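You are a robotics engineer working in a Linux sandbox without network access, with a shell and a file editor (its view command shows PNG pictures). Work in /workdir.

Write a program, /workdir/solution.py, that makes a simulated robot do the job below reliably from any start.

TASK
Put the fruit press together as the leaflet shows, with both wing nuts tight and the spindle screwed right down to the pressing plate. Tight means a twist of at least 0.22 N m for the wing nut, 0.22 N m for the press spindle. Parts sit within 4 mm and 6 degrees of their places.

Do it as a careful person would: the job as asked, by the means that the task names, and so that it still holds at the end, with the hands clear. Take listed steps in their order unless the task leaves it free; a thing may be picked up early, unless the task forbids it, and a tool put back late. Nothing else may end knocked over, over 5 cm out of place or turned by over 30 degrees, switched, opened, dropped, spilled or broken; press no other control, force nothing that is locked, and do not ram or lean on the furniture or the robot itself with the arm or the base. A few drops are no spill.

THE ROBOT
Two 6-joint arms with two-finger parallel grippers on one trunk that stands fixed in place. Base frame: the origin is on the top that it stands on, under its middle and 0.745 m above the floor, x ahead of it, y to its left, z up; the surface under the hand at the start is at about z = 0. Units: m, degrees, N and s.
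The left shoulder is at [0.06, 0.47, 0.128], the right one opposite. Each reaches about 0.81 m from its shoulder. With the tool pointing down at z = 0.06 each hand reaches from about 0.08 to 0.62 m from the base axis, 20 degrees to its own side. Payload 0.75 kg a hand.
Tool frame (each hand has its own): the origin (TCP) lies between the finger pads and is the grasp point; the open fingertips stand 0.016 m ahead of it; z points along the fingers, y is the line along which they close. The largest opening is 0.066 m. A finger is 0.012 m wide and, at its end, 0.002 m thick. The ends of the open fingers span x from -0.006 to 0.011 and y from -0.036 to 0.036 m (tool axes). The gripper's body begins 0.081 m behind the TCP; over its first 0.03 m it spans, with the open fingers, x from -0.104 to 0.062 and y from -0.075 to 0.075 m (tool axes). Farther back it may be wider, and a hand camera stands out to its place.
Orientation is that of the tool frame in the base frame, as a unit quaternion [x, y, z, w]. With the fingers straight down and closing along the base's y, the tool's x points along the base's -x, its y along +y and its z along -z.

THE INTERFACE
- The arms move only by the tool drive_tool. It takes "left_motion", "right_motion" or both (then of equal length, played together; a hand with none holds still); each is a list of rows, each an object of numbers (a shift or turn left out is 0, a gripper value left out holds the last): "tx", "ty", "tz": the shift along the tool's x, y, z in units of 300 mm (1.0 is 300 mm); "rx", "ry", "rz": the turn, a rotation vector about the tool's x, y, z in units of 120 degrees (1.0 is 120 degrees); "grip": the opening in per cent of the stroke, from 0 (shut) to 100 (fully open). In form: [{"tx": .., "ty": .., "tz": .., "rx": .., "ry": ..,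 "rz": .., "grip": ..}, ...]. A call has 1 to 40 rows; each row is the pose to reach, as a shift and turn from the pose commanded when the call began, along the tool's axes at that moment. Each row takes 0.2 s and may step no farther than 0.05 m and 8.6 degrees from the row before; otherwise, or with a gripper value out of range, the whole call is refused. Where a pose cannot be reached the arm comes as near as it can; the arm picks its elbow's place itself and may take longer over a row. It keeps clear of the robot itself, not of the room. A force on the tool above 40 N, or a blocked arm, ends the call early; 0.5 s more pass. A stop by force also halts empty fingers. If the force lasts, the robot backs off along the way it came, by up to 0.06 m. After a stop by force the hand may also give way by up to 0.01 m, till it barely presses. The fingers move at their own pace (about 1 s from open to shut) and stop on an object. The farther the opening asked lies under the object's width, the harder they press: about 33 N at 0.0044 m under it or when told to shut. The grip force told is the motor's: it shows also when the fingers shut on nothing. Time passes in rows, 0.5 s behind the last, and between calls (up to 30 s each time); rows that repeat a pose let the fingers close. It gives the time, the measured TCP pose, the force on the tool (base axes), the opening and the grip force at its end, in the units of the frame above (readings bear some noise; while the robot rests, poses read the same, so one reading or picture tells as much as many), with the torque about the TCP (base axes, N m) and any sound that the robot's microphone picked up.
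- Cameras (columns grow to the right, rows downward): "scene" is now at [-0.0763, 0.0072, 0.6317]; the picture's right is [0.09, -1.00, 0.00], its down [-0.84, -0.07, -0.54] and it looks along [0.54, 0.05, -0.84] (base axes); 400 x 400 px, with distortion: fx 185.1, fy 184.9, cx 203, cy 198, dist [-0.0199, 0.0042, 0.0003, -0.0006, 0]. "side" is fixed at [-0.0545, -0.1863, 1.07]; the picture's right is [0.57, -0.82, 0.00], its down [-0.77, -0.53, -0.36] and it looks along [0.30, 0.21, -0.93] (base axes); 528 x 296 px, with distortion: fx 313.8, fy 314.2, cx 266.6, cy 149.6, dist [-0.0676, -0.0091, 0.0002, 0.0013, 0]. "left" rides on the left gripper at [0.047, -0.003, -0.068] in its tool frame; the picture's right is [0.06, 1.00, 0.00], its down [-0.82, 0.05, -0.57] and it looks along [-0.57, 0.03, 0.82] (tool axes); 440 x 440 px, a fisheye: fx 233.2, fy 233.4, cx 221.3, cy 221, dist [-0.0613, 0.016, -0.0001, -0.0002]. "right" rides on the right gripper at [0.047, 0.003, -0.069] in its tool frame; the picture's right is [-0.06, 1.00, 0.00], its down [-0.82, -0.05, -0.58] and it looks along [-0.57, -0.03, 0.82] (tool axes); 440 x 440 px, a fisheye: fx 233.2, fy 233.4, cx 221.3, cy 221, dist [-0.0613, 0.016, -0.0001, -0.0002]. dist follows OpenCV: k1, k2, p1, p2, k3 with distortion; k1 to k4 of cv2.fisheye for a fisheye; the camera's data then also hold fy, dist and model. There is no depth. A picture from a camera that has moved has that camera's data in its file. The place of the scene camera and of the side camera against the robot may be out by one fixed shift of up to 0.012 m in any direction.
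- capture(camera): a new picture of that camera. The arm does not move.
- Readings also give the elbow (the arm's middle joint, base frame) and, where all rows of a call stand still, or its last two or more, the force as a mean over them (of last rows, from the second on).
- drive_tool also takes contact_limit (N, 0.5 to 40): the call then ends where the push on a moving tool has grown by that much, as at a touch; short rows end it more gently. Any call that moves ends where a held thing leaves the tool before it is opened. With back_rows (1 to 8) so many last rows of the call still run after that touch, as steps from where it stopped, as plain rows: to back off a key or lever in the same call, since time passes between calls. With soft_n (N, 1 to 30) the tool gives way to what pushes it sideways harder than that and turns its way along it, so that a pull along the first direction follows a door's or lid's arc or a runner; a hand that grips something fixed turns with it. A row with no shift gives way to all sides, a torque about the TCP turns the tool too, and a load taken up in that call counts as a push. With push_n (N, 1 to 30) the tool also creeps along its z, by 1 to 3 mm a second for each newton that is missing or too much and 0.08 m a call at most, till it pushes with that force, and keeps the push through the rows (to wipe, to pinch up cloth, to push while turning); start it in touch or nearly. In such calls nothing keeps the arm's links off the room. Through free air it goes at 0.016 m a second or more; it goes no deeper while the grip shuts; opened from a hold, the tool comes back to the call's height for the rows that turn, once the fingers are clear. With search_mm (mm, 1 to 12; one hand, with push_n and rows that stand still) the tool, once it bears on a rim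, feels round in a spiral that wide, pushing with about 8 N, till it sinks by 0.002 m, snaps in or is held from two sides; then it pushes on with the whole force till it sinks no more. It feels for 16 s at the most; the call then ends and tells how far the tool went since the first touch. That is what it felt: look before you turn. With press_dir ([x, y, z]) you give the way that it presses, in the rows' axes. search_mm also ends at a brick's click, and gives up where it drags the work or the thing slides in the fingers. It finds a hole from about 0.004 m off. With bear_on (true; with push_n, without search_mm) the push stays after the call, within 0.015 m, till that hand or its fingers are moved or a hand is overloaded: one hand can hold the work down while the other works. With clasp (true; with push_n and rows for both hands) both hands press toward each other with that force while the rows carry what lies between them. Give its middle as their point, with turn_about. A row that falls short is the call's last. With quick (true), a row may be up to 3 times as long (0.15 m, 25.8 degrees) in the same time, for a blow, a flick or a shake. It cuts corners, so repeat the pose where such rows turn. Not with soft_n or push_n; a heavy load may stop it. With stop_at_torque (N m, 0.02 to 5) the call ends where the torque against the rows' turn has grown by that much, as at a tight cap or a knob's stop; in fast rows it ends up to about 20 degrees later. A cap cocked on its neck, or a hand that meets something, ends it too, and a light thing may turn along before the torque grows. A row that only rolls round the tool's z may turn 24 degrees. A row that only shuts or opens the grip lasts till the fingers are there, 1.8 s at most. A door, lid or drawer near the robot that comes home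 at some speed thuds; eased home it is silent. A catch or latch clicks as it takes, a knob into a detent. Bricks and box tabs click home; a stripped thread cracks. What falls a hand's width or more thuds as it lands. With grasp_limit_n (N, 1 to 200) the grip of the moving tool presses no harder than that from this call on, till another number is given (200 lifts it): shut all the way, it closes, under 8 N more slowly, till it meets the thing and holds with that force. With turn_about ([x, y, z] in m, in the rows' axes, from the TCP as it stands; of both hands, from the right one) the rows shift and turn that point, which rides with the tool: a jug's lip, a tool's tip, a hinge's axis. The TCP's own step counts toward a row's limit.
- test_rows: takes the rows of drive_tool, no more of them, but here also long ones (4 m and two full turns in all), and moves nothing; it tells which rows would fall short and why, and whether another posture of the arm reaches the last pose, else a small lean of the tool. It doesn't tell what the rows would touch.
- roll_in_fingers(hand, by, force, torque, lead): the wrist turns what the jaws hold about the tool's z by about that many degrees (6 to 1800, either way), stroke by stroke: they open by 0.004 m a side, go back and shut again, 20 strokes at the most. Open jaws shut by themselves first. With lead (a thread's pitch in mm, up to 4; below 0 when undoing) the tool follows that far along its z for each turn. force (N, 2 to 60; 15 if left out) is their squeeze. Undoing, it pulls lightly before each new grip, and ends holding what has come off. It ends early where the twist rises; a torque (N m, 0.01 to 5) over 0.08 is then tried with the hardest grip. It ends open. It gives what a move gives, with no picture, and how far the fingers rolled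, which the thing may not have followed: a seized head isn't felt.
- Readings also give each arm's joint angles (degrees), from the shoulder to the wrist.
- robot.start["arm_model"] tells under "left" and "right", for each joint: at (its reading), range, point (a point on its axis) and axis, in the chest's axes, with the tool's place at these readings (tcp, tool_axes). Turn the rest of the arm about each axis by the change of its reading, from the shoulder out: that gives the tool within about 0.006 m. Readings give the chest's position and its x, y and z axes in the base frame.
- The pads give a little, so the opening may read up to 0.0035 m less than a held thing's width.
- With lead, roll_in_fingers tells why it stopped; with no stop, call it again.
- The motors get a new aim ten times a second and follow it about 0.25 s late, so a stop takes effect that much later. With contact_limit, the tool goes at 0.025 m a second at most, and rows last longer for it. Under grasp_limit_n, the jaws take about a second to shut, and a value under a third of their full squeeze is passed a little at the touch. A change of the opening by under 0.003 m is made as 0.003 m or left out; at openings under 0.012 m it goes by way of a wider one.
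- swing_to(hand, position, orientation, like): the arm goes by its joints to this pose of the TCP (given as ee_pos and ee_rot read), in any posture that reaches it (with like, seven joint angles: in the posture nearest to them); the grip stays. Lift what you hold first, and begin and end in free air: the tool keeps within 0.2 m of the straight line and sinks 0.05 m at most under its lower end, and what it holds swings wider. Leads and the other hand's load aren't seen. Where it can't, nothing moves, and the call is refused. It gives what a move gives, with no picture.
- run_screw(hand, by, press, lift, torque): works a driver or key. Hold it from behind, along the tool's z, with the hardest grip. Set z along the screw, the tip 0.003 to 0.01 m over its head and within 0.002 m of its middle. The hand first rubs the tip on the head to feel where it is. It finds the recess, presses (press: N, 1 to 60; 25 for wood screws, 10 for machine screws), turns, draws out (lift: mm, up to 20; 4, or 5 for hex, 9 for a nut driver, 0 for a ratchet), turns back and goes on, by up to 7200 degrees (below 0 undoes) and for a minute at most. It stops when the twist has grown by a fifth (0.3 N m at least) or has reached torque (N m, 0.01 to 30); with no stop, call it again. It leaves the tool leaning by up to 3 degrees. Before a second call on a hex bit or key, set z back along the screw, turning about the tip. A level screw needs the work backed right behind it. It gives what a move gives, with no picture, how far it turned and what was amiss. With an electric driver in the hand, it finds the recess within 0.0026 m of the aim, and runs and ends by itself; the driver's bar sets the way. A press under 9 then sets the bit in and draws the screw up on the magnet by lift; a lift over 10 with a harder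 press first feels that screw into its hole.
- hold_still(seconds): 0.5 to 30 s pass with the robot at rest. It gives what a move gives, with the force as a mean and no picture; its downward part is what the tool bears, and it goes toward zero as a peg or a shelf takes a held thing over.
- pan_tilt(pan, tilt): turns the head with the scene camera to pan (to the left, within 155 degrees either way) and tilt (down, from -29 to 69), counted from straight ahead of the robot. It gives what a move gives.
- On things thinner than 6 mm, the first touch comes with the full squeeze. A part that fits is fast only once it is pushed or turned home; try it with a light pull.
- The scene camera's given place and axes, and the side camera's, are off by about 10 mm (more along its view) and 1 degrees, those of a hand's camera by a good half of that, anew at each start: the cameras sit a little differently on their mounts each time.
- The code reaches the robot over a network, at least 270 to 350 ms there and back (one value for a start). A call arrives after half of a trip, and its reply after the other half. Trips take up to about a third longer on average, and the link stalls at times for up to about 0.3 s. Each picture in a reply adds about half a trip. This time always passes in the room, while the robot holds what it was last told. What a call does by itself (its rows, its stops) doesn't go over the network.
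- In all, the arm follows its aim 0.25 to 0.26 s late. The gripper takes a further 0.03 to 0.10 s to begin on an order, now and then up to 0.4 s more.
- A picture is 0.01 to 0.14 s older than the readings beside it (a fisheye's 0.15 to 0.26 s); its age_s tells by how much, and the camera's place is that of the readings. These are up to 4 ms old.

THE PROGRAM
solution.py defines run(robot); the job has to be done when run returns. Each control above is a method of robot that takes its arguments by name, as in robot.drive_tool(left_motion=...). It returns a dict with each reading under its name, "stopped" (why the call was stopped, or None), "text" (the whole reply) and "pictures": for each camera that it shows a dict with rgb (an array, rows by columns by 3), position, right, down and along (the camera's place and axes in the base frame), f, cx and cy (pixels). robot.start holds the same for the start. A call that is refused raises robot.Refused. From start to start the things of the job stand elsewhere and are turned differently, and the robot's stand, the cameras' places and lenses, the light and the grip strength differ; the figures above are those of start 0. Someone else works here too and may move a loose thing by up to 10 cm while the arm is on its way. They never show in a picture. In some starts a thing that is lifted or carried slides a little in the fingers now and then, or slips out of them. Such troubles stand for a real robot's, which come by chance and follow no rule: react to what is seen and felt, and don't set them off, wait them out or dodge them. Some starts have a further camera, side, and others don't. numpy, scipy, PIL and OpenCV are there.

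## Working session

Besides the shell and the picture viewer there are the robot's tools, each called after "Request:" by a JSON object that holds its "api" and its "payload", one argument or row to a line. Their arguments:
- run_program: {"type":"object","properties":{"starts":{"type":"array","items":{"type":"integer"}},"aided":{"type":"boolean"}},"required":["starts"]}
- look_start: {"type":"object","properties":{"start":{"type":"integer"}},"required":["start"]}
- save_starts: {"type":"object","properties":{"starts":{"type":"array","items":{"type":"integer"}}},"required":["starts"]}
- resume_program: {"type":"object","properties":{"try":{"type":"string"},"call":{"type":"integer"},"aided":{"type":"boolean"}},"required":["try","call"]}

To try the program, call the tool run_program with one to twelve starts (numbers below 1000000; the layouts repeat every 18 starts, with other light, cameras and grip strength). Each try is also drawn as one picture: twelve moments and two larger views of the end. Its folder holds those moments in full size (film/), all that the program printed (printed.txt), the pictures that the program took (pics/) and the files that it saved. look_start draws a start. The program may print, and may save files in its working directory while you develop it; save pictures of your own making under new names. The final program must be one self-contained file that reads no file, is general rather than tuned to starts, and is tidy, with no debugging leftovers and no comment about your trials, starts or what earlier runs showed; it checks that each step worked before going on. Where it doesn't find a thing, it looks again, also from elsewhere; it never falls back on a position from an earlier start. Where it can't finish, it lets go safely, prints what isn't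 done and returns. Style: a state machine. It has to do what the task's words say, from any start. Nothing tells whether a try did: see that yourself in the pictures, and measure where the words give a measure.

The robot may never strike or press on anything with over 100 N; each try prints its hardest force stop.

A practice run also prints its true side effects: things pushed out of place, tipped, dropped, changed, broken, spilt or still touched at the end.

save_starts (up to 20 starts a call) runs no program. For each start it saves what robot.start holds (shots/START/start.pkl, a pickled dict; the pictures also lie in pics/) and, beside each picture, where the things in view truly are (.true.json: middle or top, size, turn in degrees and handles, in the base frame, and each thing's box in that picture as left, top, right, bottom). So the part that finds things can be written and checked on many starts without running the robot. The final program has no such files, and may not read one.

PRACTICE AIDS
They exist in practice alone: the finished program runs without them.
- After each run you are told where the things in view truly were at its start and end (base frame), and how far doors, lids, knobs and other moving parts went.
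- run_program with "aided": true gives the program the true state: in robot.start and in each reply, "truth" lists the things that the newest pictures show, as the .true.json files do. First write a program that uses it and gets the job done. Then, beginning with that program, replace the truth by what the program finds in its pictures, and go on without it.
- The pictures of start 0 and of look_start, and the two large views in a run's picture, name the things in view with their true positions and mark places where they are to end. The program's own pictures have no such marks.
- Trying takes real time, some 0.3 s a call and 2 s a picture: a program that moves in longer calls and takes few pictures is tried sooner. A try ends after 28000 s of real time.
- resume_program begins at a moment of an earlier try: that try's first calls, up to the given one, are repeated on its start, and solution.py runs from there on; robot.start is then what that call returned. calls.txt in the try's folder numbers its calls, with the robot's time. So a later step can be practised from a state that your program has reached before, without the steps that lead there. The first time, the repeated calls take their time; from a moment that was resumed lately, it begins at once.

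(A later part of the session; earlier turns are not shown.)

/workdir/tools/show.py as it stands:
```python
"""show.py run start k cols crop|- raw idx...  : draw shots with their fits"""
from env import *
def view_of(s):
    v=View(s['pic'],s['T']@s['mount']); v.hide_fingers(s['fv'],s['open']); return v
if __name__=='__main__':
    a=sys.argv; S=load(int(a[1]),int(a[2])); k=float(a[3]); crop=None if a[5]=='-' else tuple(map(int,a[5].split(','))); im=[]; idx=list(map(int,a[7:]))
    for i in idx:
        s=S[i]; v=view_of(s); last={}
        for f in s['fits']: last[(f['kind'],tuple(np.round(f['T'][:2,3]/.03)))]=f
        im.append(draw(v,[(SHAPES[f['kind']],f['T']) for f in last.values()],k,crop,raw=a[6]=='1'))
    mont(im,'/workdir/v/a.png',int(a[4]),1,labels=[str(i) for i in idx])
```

View /workdir/v/a.png

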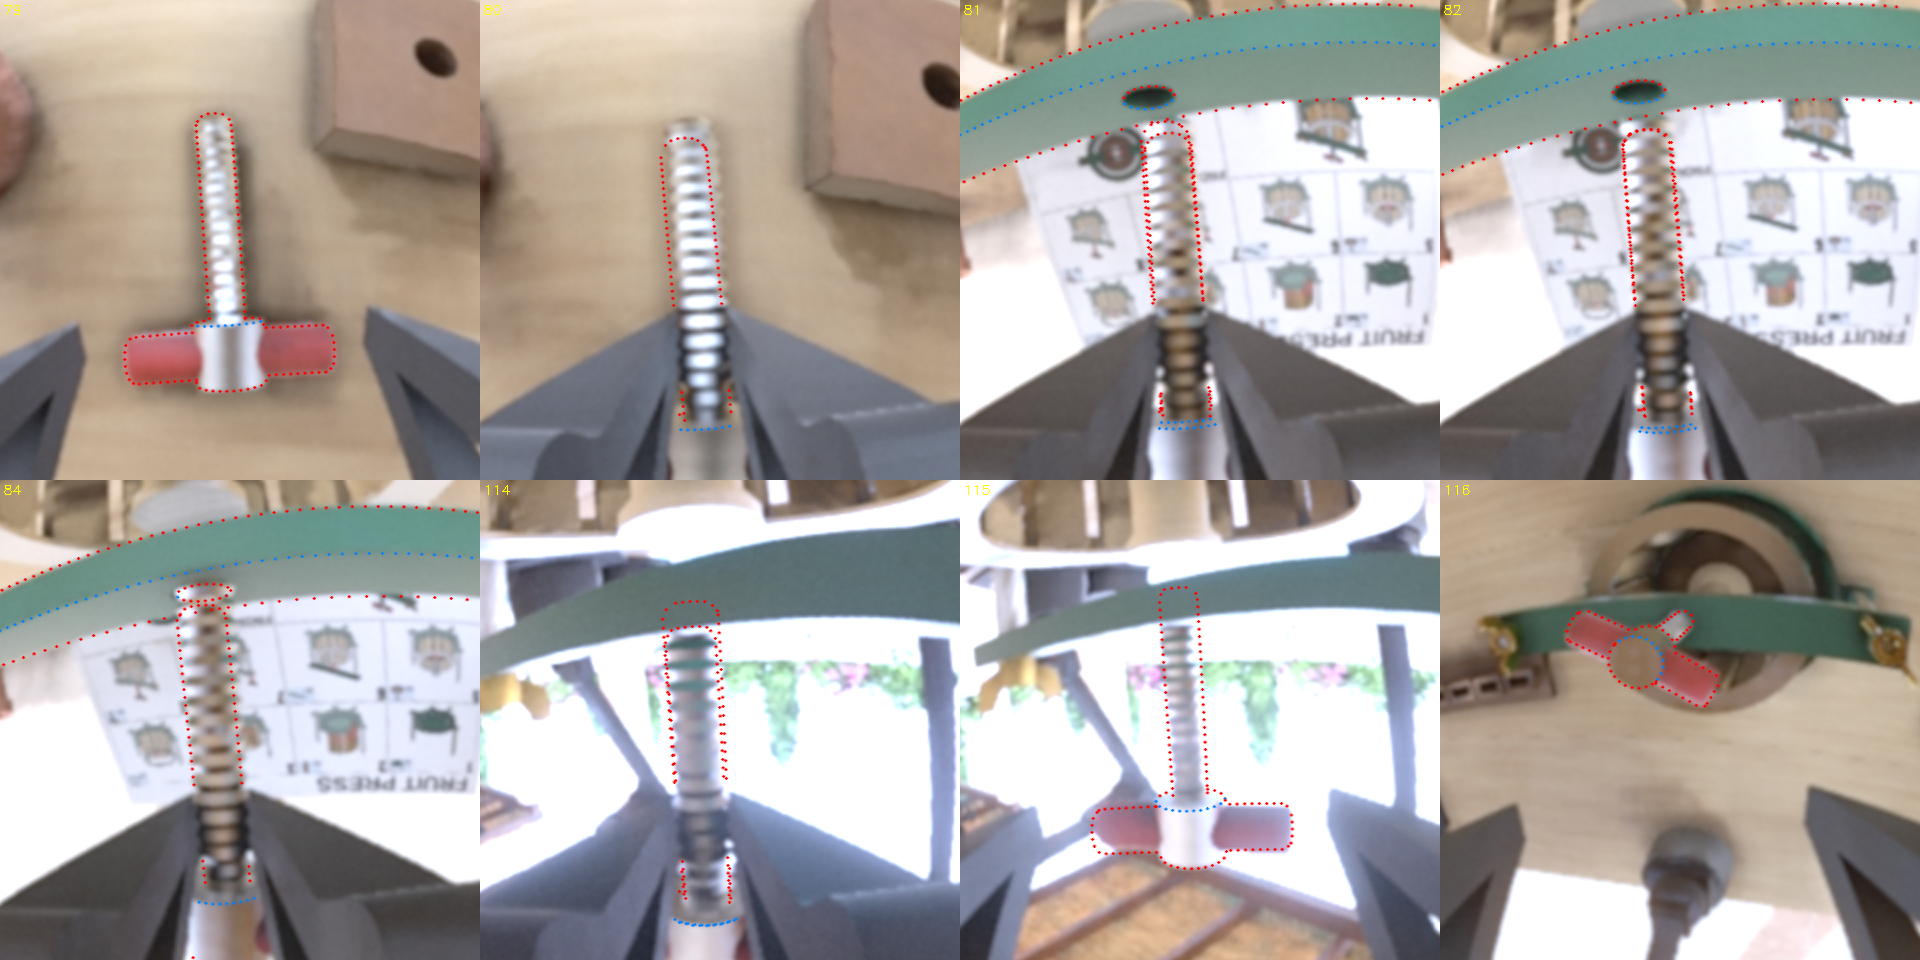

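```bash
cd /workdir; awk '/CHECKPOINT hoop/,/CHECKPOINT first_wing_nut_wind/' runs/015_start4/log.txt | grep -E "  fit|lower" | cut -c1-100; awk '/CHECKPOINT second_wing_nut /,/CHECKPOINT second_wing_nut_wind/' runs/015_start4/log.txt | grep -E "  fit|lower" | cut -c1-100
```

```text
  fit 0 hoop 0.69 n372 [ 0.96 -1.24  0.27] [-0.02  0.28  0.  ]
  fit 1 hoop 0.60 n243 [-0.78  0.65  0.44] [ 0.35 -1.23 -0.23]
  fit 1 hoop 0.60 n241 [-1.03  0.63  0.57] [ 0.41 -1.53 -0.04]
  fit 2 hoop 0.68 n231 [-5.54  0.29 -0.25] [0.05 0.04 0.  ]
  fit 3 hoop 0.70 n362 [1.22 0.23 0.1 ] [-0.09 -0.04 -0.  ]
  fit 4 hoop 0.51 n261 [-1.9   0.32  0.2 ] [ 0.01 -0.78 -0.58]
  fit 4 hoop 0.51 n260 [-2.36  0.31  0.37] [ 0.11 -1.09 -0.22]
  fit 5 hoop 0.60 n262 [ 0.07  0.43 -0.62] [-0.18  1.15 -0.05]
  fit 5 hoop 0.60 n260 [ 0.12  0.43 -0.71] [-0.22  1.28 -0.08]
  fit 5 base 0.46 n242 [1.32 0.19 0.14] [ 0.01  0.01 -0.45]
  lower aim 5.0 0 [0.64 1.92 1.41] [1.4, -1.5, 1.7]
  lower aim -3.0 0 [-0.14  1.48 -0.25] [0.3, 1.6, 5.2]
  fit 6 hoop 0.58 n232 [ 0.05 -0.03 -0.2 ] [ 0.64  1.42 -0.04]
  fit 6 hoop 0.59 n231 [ 0.07  0.02 -0.23] [ 0.64  1.64 -0.07]
  lowered [-0.63  1.72  0.59] tilt 1.3
  fit 7 hoop 0.62 n360 [ 0.21  1.61 -0.35] [-0.12  0.34  0.  ]
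  fit 8 plate 0.58 n210 [0.89 0.62 0.31] [ 0.25  0.22 -0.  ]
  fit 9 plate 0.59 n234 [-1.01  0.07 -0.15] [ 0.14  0.45 -0.01]
  fit 9 plate 0.59 n236 [-1.08  0.05 -0.07] [ 0.12  0.48 -0.02]
  fit 10 plate 0.64 n234 [-0.11 -0.07  0.19] [-0.04  0.04 -0.01]
  fit 10 plate 0.64 n234 [-0.14 -0.07  0.25] [-0.04  0.06 -0.01]
  fit 10 base 0.44 n72 [-0.81  1.11 -0.03] [ 0.    0.01 -0.04]
  lower aim 93.0 0 [-0.21  0.5  91.45] [4.7, -11.3, 1.4]
  lower aim -3.0 0 [ 0.88 -2.04  1.64] [0.6, -1.4, 1.9]
  fit 11 plate 0.64 n169 [ 0.06  0.12 -0.14] [ 0.12  0.75 -0.02]
  fit 11 plate 0.65 n168 [ 0.06  0.1  -0.15] [ 0.11  0.77 -0.01]
  lowered [ 0.03 -0.78  1.72] tilt 0.3
  fit 12 plate 0.67 n141 [-0.63  1.14  0.54] [0.3 0.7 0. ]
  fit 13 beam 0.62 n40 [-0.1  -3.36 -0.43] [-0.17 -0.01 -0.23]
  fit 14 beam 0.63 n45 [0.03 0.09 0.19] [-0.02  0.45 -0.19]
  fit 14 beam 0.66 n44 [-0.91  0.22  1.86] [-0.    0.22 -0.01]
  fit 15 beam 0.62 n47 [-0.01  0.05  0.08] [0.01 0.03 0.13]
  fit 15 beam 0.65 n46 [-0.8   0.14  1.52] [ 0.01 -0.2   0.3 ]
  fit 15 base 0.07 n6 [-0.13 -0.01  0.  ] [-0.  0.  0.]
  lower aim 17.0 0 [ 0.83  2.71 24.6 ] [0.6, -2.2, 9.2]
  lower aim 17.0 0.002 [-0.7   0.98 24.59] [-3.2, -4.5, 2.9]
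  lower aim 17.0 0.004 [-0.14 -1.22 23.8 ] [-4.6, -9.4, 4.7]
  fit 16 beam 0.57 n43 [-0.45  0.07  0.01] [ 0.09 -0.3   0.14]
  fit 16 beam 0.58 n47 [-0.55  0.06  0.25] [ 0.1  -0.32  0.2 ]
  fit 16 base 0.23 n18 [0.48 0.15 0.04] [ 0.   -0.   -0.11]
  lower aim 17.0 0 [-0.17 -0.24 24.46] [-1.0, -5.6, 11.1]
  lower aim 17.0 0.002 [ 0.86 -1.13 17.2 ] [-2.2, -4.4, -1.3]
  lower aim -3.0 0 [ 1.24 -0.81  1.6 ] [-0.9, -4.8, 7.2]
  fit 17 beam 0.57 n40 [ 0.01 -0.04  0.17] [-0.    0.17 -0.05]
  fit 17 beam 0.59 n38 [-0.48 -0.02  1.02] [0.03 0.01 0.04]
  lowered [ 1.29 -0.74  1.45] tilt 0.3
  fit 18 beam 0.57 n35 [1.07 0.03 0.75] [-0.68  0.12 -0.25]
  fit 19 nut 0.66 n85 [-0.78  0.86 -0.14] [-0.09  1.24 -1.82]
  fit 20 nut 0.63 n99 [-1.28 -0.95 -1.06] [0.45 1.62 0.18]
  fit 20 nut 0.62 n101 [-1.1  -0.92 -1.62] [0.42 1.58 0.28]
  fit 21 nut 0.57 n100 [ 0.42 -0.14 -0.66] [-0.02 -1.12  0.84]
  fit 21 nut 0.60 n100 [ 1.08 -0.09 -2.25] [-0.37 -3.91  0.6 ]
  fit 21 beam 0.22 n28 [0.01 1.91 0.22] [ 0.06  0.   -0.11]
  lower aim -3.0 0 [0.05 0.55 4.71] [1.5, 0.5, 5.7]
  lower aim -3.0 0.002 [-0.95 -0.57  3.06] [6.1, 3.1, -0.2]
  fit 22 nut 0.59 n105 [ 1.04  0.1  -0.29] [ 0.9  -1.44 -1.71]
  fit 22 nut 0.59 n99 [ 1.4   0.1  -1.33] [ 0.96 -2.35 -1.47]
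  fit 22 beam 0.47 n28 [0.78 2.08 0.17] [ 0.08 -0.    0.13]
  lower aim -3.0 0 [-0.98  0.54  4.65] [2.3, 1.8, 7.5]
  lower aim -3.0 0.002 [-0.84  0.06  4.69] [2.1, 1.5, 0.8]
  fit 23 nut 0.59 n108 [ 0.14 -0.09 -0.38] [ 0.57 -0.67 -0.06]
  fit 23 nut 0.57 n104 [ 0.41 -0.04 -1.16] [ 0.34 -0.34  0.29]
  fit 23 beam 0.47 n28 [0.41 1.81 0.18] [ 0.08 -0.    0.19]
  lower aim -3.0 0 [-0.34  0.94  4.2 ] [3.8, 3.2, 7.5]
  lower aim -3.0 0.002 [-0.3  -0.45  2.  ] [4.6, 0.5, -0.5]
  fit 24 nut 0.58 n89 [-0.29 -0.02 -0.71] [-0.03  3.02  0.6 ]
  fit 24 nut 0.58 n90 [-0.11 -0.03 -1.25] [-0.17  3.43  0.52]
  lowered [ 0.89 -1.81  2.26] tilt 3.0
  fit 25 nut 0.68 n84 [-0.91 -1.71  0.88] [ 0.94 -0.59  0.18]
  fit 45 nut 0.56 n85 [ 0.8   1.03 -0.15] [-0.39  0.67 -1.21]
  fit 46 nut 0.63 n105 [1.01 1.1  0.55] [ 1.76  1.6  -2.7 ]
  fit 46 nut 0.63 n104 [0.92 1.07 0.86] [ 1.53  1.92 -2.65]
  fit 47 nut 0.65 n103 [ 0.15  0.07 -0.24] [ 0.28 -1.27 -0.01]
  fit 47 nut 0.65 n104 [ 0.26  0.08 -0.56] [ 0.19 -1.7  -0.19]
  fit 47 beam 0.21 n12 [-0.44 -0.81  0.08] [-0.02  0.   -0.29]
  lower aim -3.0 0 [0.04 0.96 2.68] [-0.2, 1.2, 7.1]
  lower aim -3.0 0.002 [0.16 1.63 2.4 ] [0.7, -3.6, 4.1]
  fit 48 nut 0.65 n104 [-0.56  0.   -0.14] [ 0.26  0.29 -1.56]
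  fit 48 nut 0.65 n105 [-0.55 -0.01 -0.18] [ 0.04  0.28 -1.57]
  fit 48 beam 0.24 n12 [-0.87 -1.39  0.08] [-0.02  0.   -0.43]
  lower aim -3.0 0 [0.18 1.   2.98] [1.6, -0.3, 7.1]
  lower aim -3.0 0.002 [-0.45 -1.73 -0.54] [-1.0, -6.6, 3.6]
  fit 49 nut 0.68 n85 [-0.35 -0.02  0.25] [ 0.41  0.89 -0.54]
  fit 49 nut 0.68 n82 [-0.43 -0.04  0.48] [ 0.21  1.16 -0.69]
  lowered [-0.65 -1.92 -0.24] tilt 0.7
  fit 50 nut 0.72 n74 [-0.66 -2.3  -0.75] [ 0.01  0.57 -0.23]
```

```bash
cd /workdir; python tools/show.py 15 4 1.6 4 70,10,370,260 0 5 10 12 15 18 20 21 24 25 47 49 50
```

```text
(no output)
```

View /workdir/v/a.png

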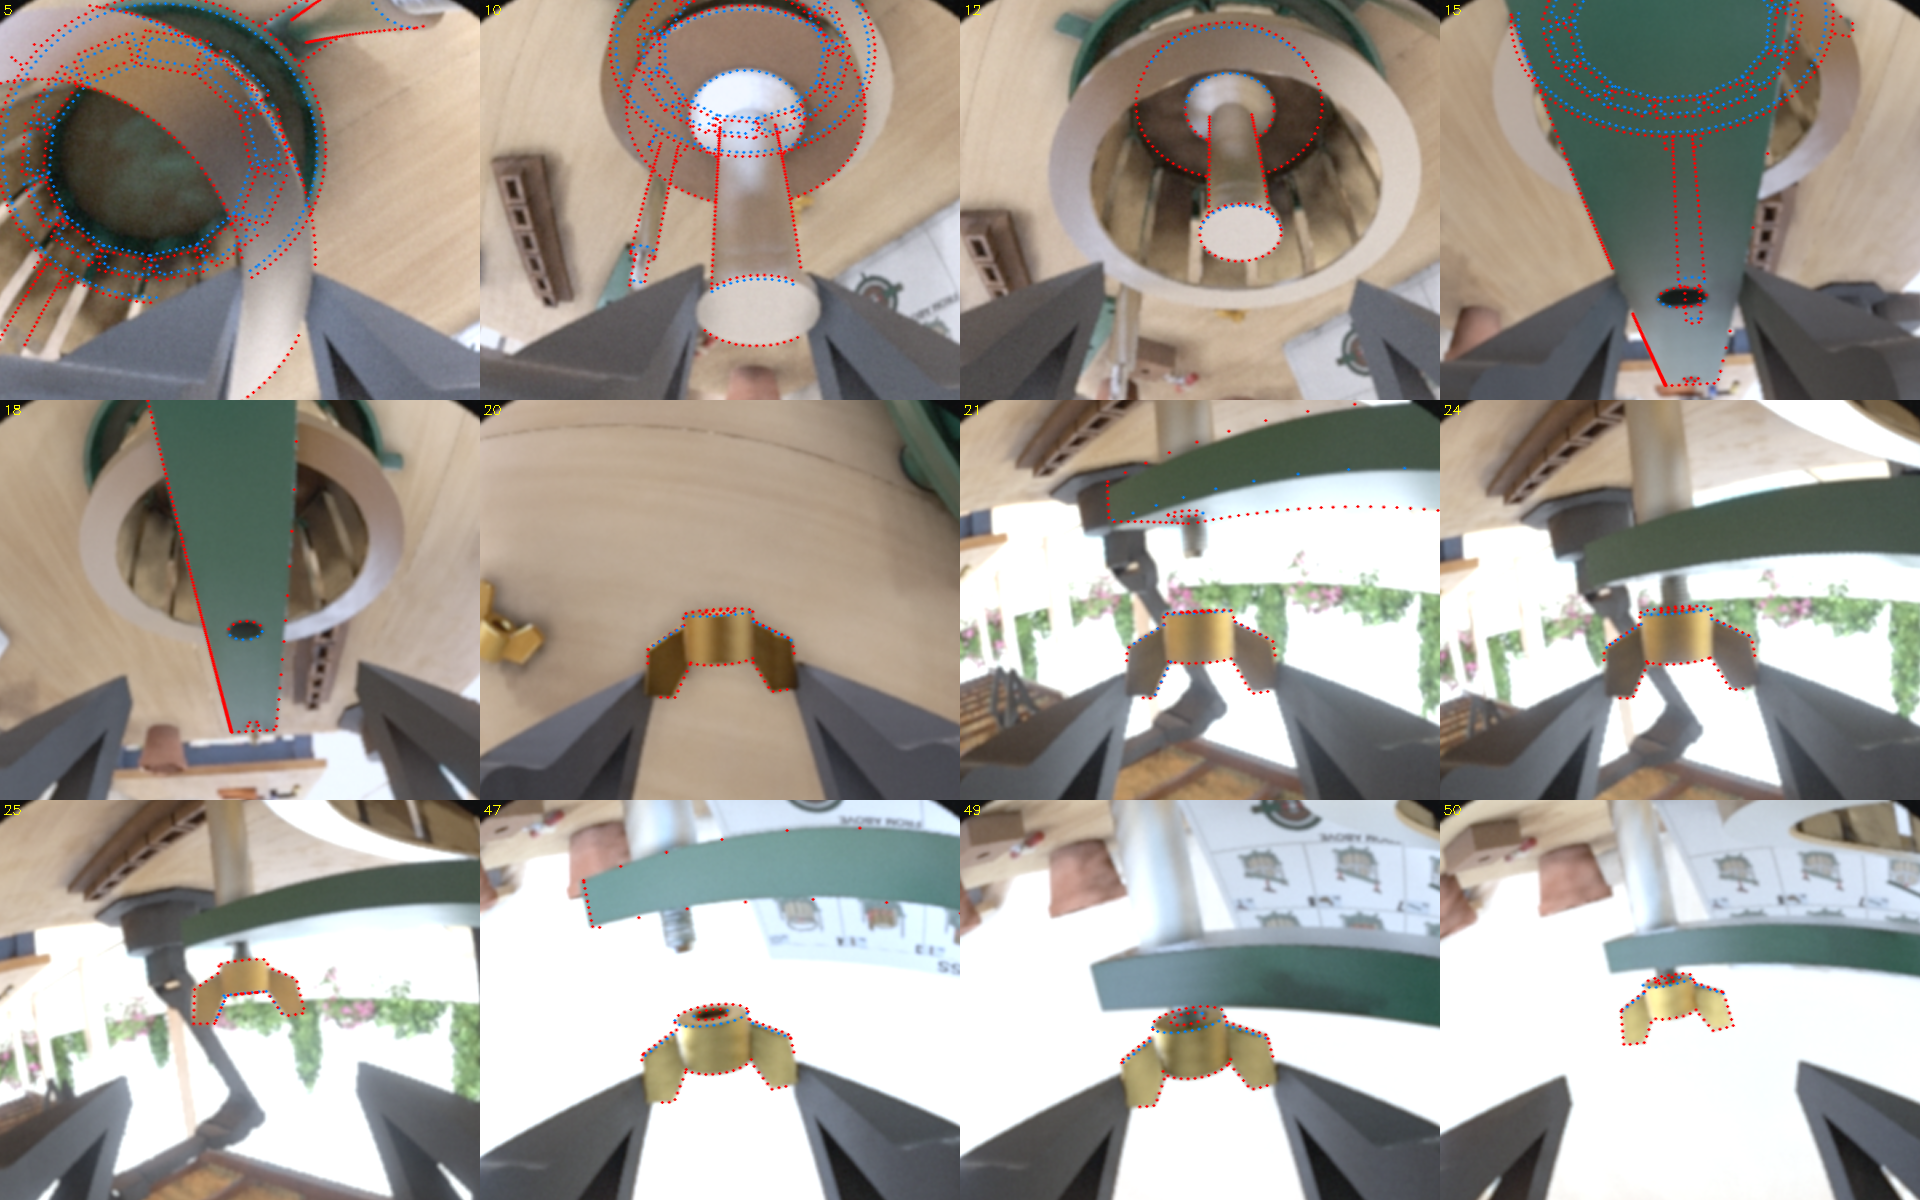

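```bash
cd /workdir; python tools/show.py 15 4 1.6 4 70,10,370,260 0 116 117 118 119 26 27 38 44
```

```text
(no output)
```

View /workdir/v/a.png

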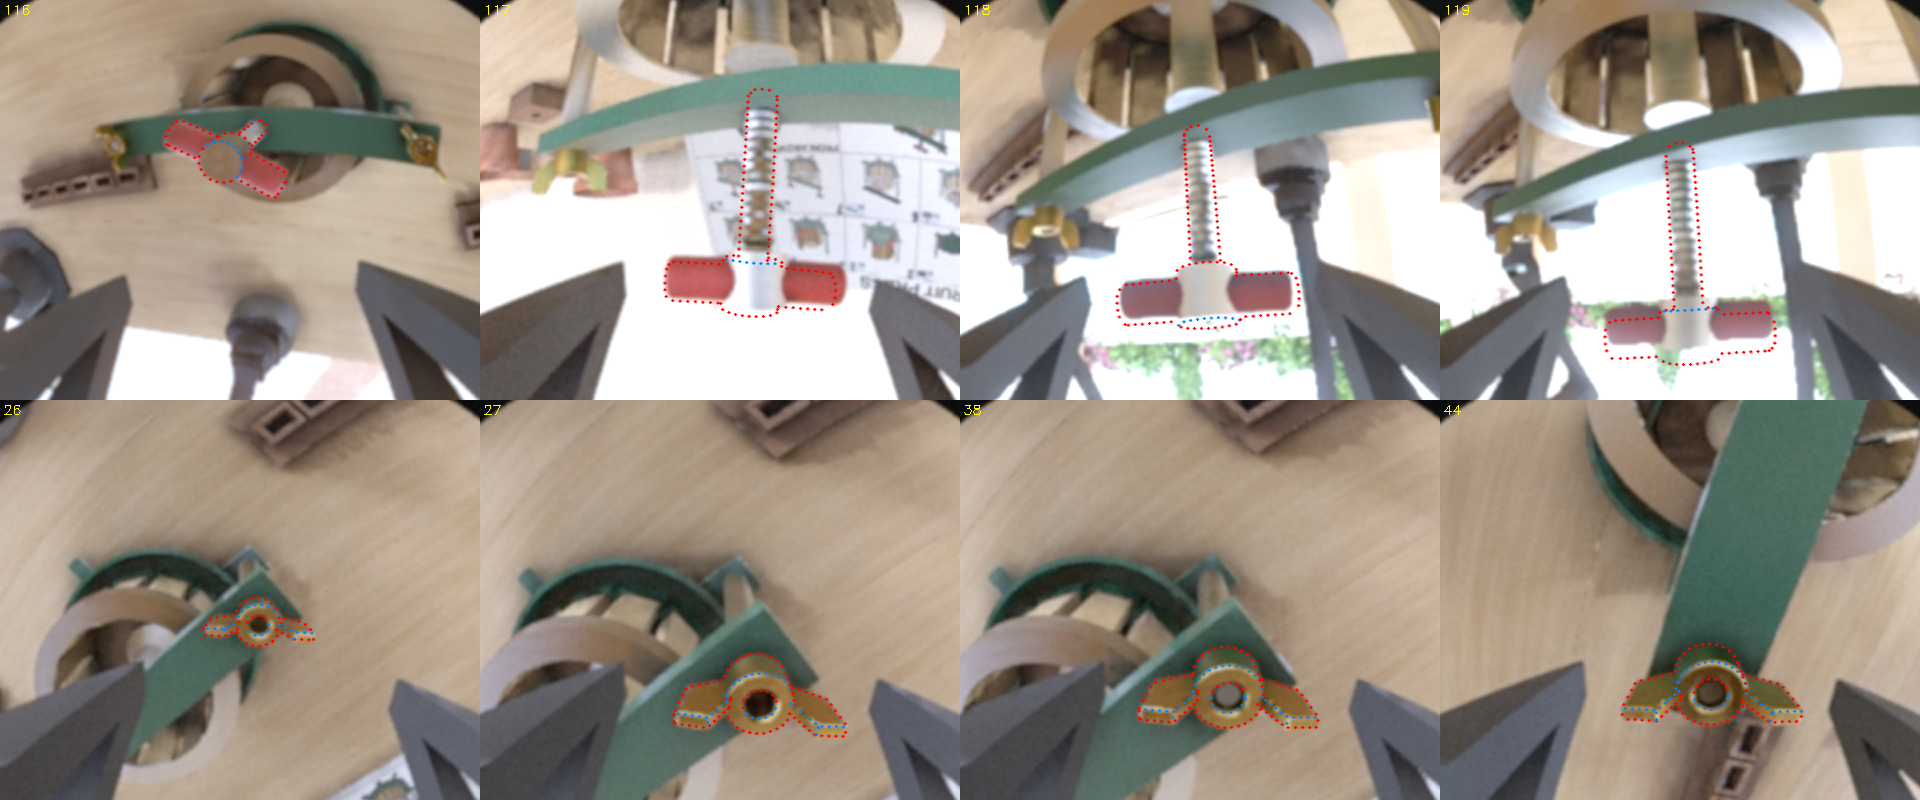

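```bash
cd /workdir; wc -l src/*.py; ls runs | tail -30; ls tools
```

```text
  179 src/a_geometry.py
   77 src/b_parts.py
  279 src/c_vision.py
   90 src/d_kin.py
  170 src/e_arm.py
  143 src/f_world.py
   64 src/g_survey.py
  175 src/h_plan.py
  127 src/i_eyes.py
  170 src/j_hands.py
  192 src/k_job.py
 1666 total
004_start0
005_start0
006_start0
006_start1
006_start2
006_start3
007_start0
007_start2
008_start0
008_start2
009_start0
009_start4
010_start1
010_start15
010_start2
010_start3
010_start5
010_start6
010_start8
010_start9
011_start15
012_start15
013_start15
014_start0
014_start15
014_start3
014_start4
014_start5
014_start9
015_start4
bfit.pkl
bfit.py
build.py
cal0.pkl
cal1.pkl
cal1.py
cal2.pkl
cal2.py
cal3.pkl
cal3.py
cal4.py
cal4_0.pkl
cal4_1.pkl
cal4_2.pkl
cal4_3.pkl
cal5.py
cal5_0.pkl
cal5_1.pkl
cal5_2.pkl
cal5_3.pkl
cal6.py
det1.py
det2.py
dry.py
ed.py
env.py
fake.py
fing.pkl
fing.py
g1.py
geo.py
ikfit.py
mc.py
mont.py
nut1.py
parts.py
parts2.py
parts3.py
parts4.py
plot.py
res.sh
sh.py
sh2.py
show.py
shp.py
st1.py
st2.py
st3.py
t1.py
t2.py
t3.py
t4.py
t5.py
t6.py
truecam.py
up.py
```

```bash
cd /workdir; cat src/a_geometry.py src/b_parts.py
```

```text
import copy
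from collections import namedtuple
from contextlib import suppress

import cv2
import numpy as np
from scipy.spatial.transform import Rotation

# ------------------------------------------------------------------ geometry
# Poses are 4 x 4 matrices; lengths are in metres and angles in degrees.

MM = 0.001
X, Y, Z = np.eye(3)
norm, inv = np.linalg.norm, np.linalg.inv


def unit(v):
    return np.asarray(v, float) / norm(v)


def pose(R=np.eye(3), p=(0, 0, 0)):
    T = np.eye(4)
    T[:3, :3], T[:3, 3] = R, p
    return T


def shift(p):
    return pose(p=p)


def turn(axis, deg=1.0):
    return pose(Rotation.from_rotvec(np.radians(deg) * np.asarray(axis, float)).as_matrix())


def nudge(v):
    """A small motion from millimetres and degrees."""
    return shift(v[:3] * MM) @ turn(v[3:6])


def apply(T, P):
    return np.asarray(P, float) @ T[:3, :3].T + T[:3, 3]


def rotvec(T):
    return np.degrees(Rotation.from_matrix(T[:3, :3]).as_rotvec())


def gap(A, B):
    """Distance and angle between two poses."""
    return norm(A[:3, 3] - B[:3, 3]), norm(rotvec(inv(A) @ B))


def blend(A, B, s):
    return pose((A @ turn(rotvec(inv(A) @ B), s))[:3, :3], A[:3, 3] + s * (B[:3, 3] - A[:3, 3]))


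def about(p, T):
    """The motion T carried out about the point p."""
    return shift(p) @ T @ shift(-np.asarray(p))


def up(dz):
    return shift([0, 0, dz])


def heading(v):
    return np.degrees(np.arctan2(v[1], v[0]))


def angle(a, b):
    return np.degrees(np.arctan2(norm(np.cross(a, b)), np.dot(a, b)))


def wrap(deg, period=360):
    return (deg + period / 2) % period - period / 2


def placed(x, y, yaw=0.0, z=0.0):
    return shift([x, y, z]) @ turn(Z, yaw)


def level(T):
    """The pose T with its z axis set upright."""
    return placed(T[0, 3], T[1, 3], heading(T[:3, 0]), T[2, 3])


def circle(r, n=12):
    a = np.arange(n) * 2 * np.pi / n
    return r * np.c_[np.cos(a), np.sin(a)]


def rect(a, b):
    return np.array([[a, b], [-a, b], [-a, -b], [a, -b]]) / 2


def loft(rings):
    """A solid from (outline, height) rings that run outward, up and inward again."""
    return np.array([np.c_[outline, np.full(len(outline), z)] for outline, z in rings])


def lathe(profile, n=32):
    return loft([(circle(r, n), z) for r, z in profile])


def prism(outline, z0, z1):
    outline = np.array(outline, float)
    middle = outline * 0 + outline.mean(0)
    return loft([(middle, z0), (outline, z0), (outline, z1), (middle, z1)])


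def rod(r, z0, z1, n=24):
    return prism(circle(r, n), z0, z1)


def bore(r, z0, z1):
    """The two rims of a hole through another solid."""
    return lathe([(r, z0), (r + 1, z0 + 0.5), (r + 1, z1 - 0.5), (r, z1)], 20)


def pick(fields, keep):
    return {name: values[keep] for name, values in fields.items()}


class Shape:
    """A part's outline and faces, from (finish, solid) pairs in millimetres."""

    def __init__(self, solids):
        self.solids, edges, faces = solids, [], []
        for finish, grid in solids:
            a = grid * MM
            b, d = np.roll(a, -1, 1), np.roll(a, -1, 0)
            c = np.roll(b, -1, 0)
            n = np.cross(c - a, d - b)
            n /= norm(n, axis=-1, keepdims=True) + 1e-15
            for p, q, m in ((a, b, np.roll(n, 1, 0)), (d, a, np.roll(n, 1, 1))):
                edges.append([v.reshape(-1, 3) for v in (p, q, n, m)] + [np.full(n.size // 3, finish)])
            faces += [np.stack(corners, -2).reshape(-1, 3, 3) for corners in ((a, b, c), (a, c, d))]
        A, B, N1, N2, finish = map(np.concatenate, zip(*edges))
        convex = np.sum(np.cross(N1, N2) * (B - A), 1) > 1e-9
        self.all = dict(A=A, B=B, N1=N1, N2=N2, finish=finish, index=np.arange(len(A)))
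        self.lines = pick(self.all, convex)
        faces = np.concatenate(faces)
        normals = np.cross(faces[:, 1] - faces[:, 0], faces[:, 2] - faces[:, 0])
        real = norm(normals, axis=1) > 1e-12
        self.faces, self.normals = faces[real], normals[real]

    def depth(self, eye, P):
        """The share of the way from the eye to each point at which a face is first met."""
        faces = self.faces - eye
        height = np.sum(self.normals * faces[:, 0], 1)
        front = height < 0
        faces, height, normals, rays = faces[front], height[front], self.normals[front], P - eye
        hit = np.ones((len(rays), len(faces)), bool)
        for k in range(3):
            hit &= rays @ np.cross(faces[:, k], faces[:, (k + 1) % 3]).T <= 0
        i, j = np.nonzero(hit)
        share = np.full(len(rays), np.inf)
        np.minimum.at(share, i, height[j] / np.minimum(np.sum(rays[i] * normals[j], 1), -1e-20))
        return share

    def edges(self, eye, spacing):
        """Points on the edges that the eye sees, about `spacing` radians apart."""
        E = dict(self.lines)
        E['front1'], E['front2'] = (np.sum((eye - E['A']) * E[n], 1) > 0 for n in ('N1', 'N2'))
        E['rim'] = E['front1'] != E['front2']
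        E = pick(E, E['rim'] | (E['front1'] & (np.sum(E['N1'] * E['N2'], 1) < 0.6)))
        sight = eye - E['A']
        steps = norm(np.cross(E['B'] - E['A'], sight), axis=1) / np.sum(sight ** 2, 1) / spacing
        total = np.r_[0, np.cumsum(steps)]
        marks = np.arange(0.5, total[-1])
        k = np.searchsorted(total, marks) - 1
        E = pick(E, k)
        E['t'] = ((marks - total[k]) / steps[k])[:, None]
        E['P'] = E['A'] + E['t'] * (E['B'] - E['A'])
        E['D'] = (E['B'] - E['A']) / norm(E['B'] - E['A'], axis=1, keepdims=True)
        E['out'] = E['N1'] + E['N2']
        E = pick(E, self.depth(eye, E['P'] + 0.1 * MM * E['out']) > 0.998)
        E['free'] = E['rim'] & np.isinf(self.depth(eye, E['P'] + 0.5 * MM * E['out']))
        return E

# --------------------------------------------------------------------- parts
# Sizes in millimetres. Each part's origin is under its middle as it stands in the finished press.

SOCKET_RING, SOCKET_FLOOR, SOCKET_TOP = 60.5, 26.5, 43.0
POST, POST_TOP, STUD_TOP = 105.0, 150.0, 173.0
STAVE_LENGTH, PLATE_HEIGHT, BEAM_HEIGHT, BLOCK_HEIGHT = 95.0, 112.5, 12.0, 34.5
HOOP_SEAT, PLATE_FLOOR = 110.5, 26.0
SLOTS = [shift([x * MM, 0, 0.012]) for x in range(-100, 101, 40)]


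def base_solids():
    outer, inner = rect(17.9, 30.7), rect(10.7, 24.1)
    socket = loft([(outer, 21), (outer, SOCKET_TOP), (inner, SOCKET_TOP), (inner, 21)]) + [SOCKET_RING, 0, 0]
    solids = [('dish', lathe([(0, 13), (84.5, 13), (90, 40.2), (85.7, 40.2), (81, 22), (0, 22)], 60)),
              ('dish', apply(turn(Y, -90), rod(6.9, 84, 110, 12)) + [0, 0, 18.5])]
    solids += [('dish', apply(turn(Z, 30 * k), socket)) for k in range(12)]
    for y in (POST, -POST):
        solids += [('steel', rod(7.4, 21, POST_TOP, 16) + [0, y, 0]), ('steel', rod(4.1, POST_TOP - 1, STUD_TOP, 16) + [0, y, 0]),
                   ('dish', prism(rect(27.8, 35), 13, 22.5) + [0, y - 4 * np.sign(y), 0])]
    return solids


def nut_solids():
    wing = apply(turn(X, 90), prism([(8.5, 2.6), (18.9, 8.2), (20.9, 21.4), (13.1, 22.2), (7.6, 12.3)], -1.4, 1.4))
    return [('brass', rod(9, 0, 12.1, 20)), ('hole', bore(4.3, 0, 12.1)), ('brass', wing), ('brass', apply(turn(Z, 180), wing))]


def spindle_solids():
    handle = lathe([(0, -31.5), (5.9, -31.5), (7.4, -30), (7.4, 30), (5.9, 31.5), (0, 31.5)], 16)
    return [('red', apply(turn(Y, 90), handle) + [0, 0, 76]), ('steel', rod(10.9, 66, 85, 20)),
            ('steel', lathe([(0, 0), (3.9, 0), (5.4, 2), (5.4, 67), (0, 67)], 16))]


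def rack_solids():
    outer, inner = rect(36.2, 22), rect(28.8, 14)
    collar = loft([(outer, 11), (outer, 28), (inner, 28), (inner, 11)])
    return [('wood', prism(rect(249.5, 59.5), 0, 12))] + [('wood', collar + [x, 0, 0]) for x in range(-100, 101, 40)]


SHAPES = {
    'base': Shape(base_solids()),
    'rack': Shape(rack_solids()),
    'stave': Shape([('pale', loft([(rect(0, 0), 0), (rect(21.2, 8.6), 0), (rect(23.6, 10.6), 3), (rect(23.6, 10.6), STAVE_LENGTH),
                                   (rect(0, 0), STAVE_LENGTH)]))]),
    'hoop': Shape([('steel', lathe([(69.5, 1), (71.3, 1), (71.3, 14), (55.2, 14), (55.2, 13.5), (69.5, 13.5)], 60))]),
    'plate': Shape([('wood', rod(50.8, 0, 13.5, 40)), ('steel', lathe([(0, 13), (24, 13), (24, 15), (11, 23), (0, 23)], 24)),
                    ('steel', rod(11, 20, 112)), ('steel', rod(14.1, 111.5, PLATE_HEIGHT))]),
    'beam': Shape([('green', prism(rect(237, 29.4), 0, BEAM_HEIGHT))] +
                  [('hole', bore(r, 0, BEAM_HEIGHT) + [x, 0, 0]) for x, r in ((0, 6.4), (POST, 4.5), (-POST, 4.5))]),
    'nut': Shape(nut_solids()),
    'spindle': Shape(spindle_solids()),
    'block': Shape([('wood', prism(rect(59.3, 59.3), 0, BLOCK_HEIGHT)), ('hole', bore(7, 5, BLOCK_HEIGHT))]),
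}


def row(xs, *ys):
    return [(x, y) for x in xs for y in ys]


# How things look on the table: (colour, weight, height, points); a negative weight marks where the colour ends.
PROBES = {
    'base': [('green', 3, 40, circle(80, 24)), ('green', 1, 22, circle(25, 6)), ('green', -2, 38, circle(102, 10)[[0, 1, 2, 3, 4, 6, 7, 8, 9]]),
             ('green', 0.7, 20, [(-102, 0)] + row((-11, 11), -108, 108))],
    'rack': [('wood', 2, 12, row(range(-115, 116, 23), -23, 23)), ('wood', -2, 4, row(range(-115, 116, 46), -42, 42) + row((-136, 136), -20, 0, 20)),
             ('pale', 1, 100, row(range(-100, 101, 40), 0))],
    'hoop': [('steel', 2, 14, circle(63, 16)), ('steel', -1, 14, circle(44, 10)), ('steel', -1, 14, circle(83, 16))],
    'plate': [('steel', 1, 18, circle(16, 6)), ('wood', 2, 13, circle(39, 12)), ('wood', -1, 6, circle(64, 12)), ('steel', 0.5, 112, circle(6, 3))],
    'beam': [('green', 2, 12, row(range(-112, 113, 16), 0)), ('green', -1.5, 8, row(range(-105, 106, 30), -26, 26)), ('green', -0.5, 8, row((-130, 130), 0))],
    'block': [('wood', 2, 34, row((-22, 0, 22), -22, 22) + row((-22, 22), 0)), ('wood', -2, 17, circle(54, 12))],
    'pot': [('clay', 1, 25, circle(18, 6)), ('clay', 1, 70, circle(28, 8)), ('clay', -0.7, 20, circle(70, 12))],
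    'leaflet': [('steel', 2, 10, row((6,), *range(-200, 201, 40))), ('steel', -2, 0, row((-12,), *range(-200, 201, 40)))] +
               [('steel', weight, z, row((0.58 * z,), -y, y)) for z in (30, 90, 150) for weight, y in ((0.4, 206), (-0.4, 238))],
    'nut': [('brass', 2, 10, circle(5, 4)), ('brass', -1, 10, circle(32, 8))],
    'spindle': [('red', 2, 11, row((-25, -17, 17, 25), 38)), ('red', -1, 11, row((-44, 0, 44), 38) + row((-22, 22), 20, 56)),
                ('steel', 1, 9, row((0,), -30, -15, 0, 15, 38))],
}
```

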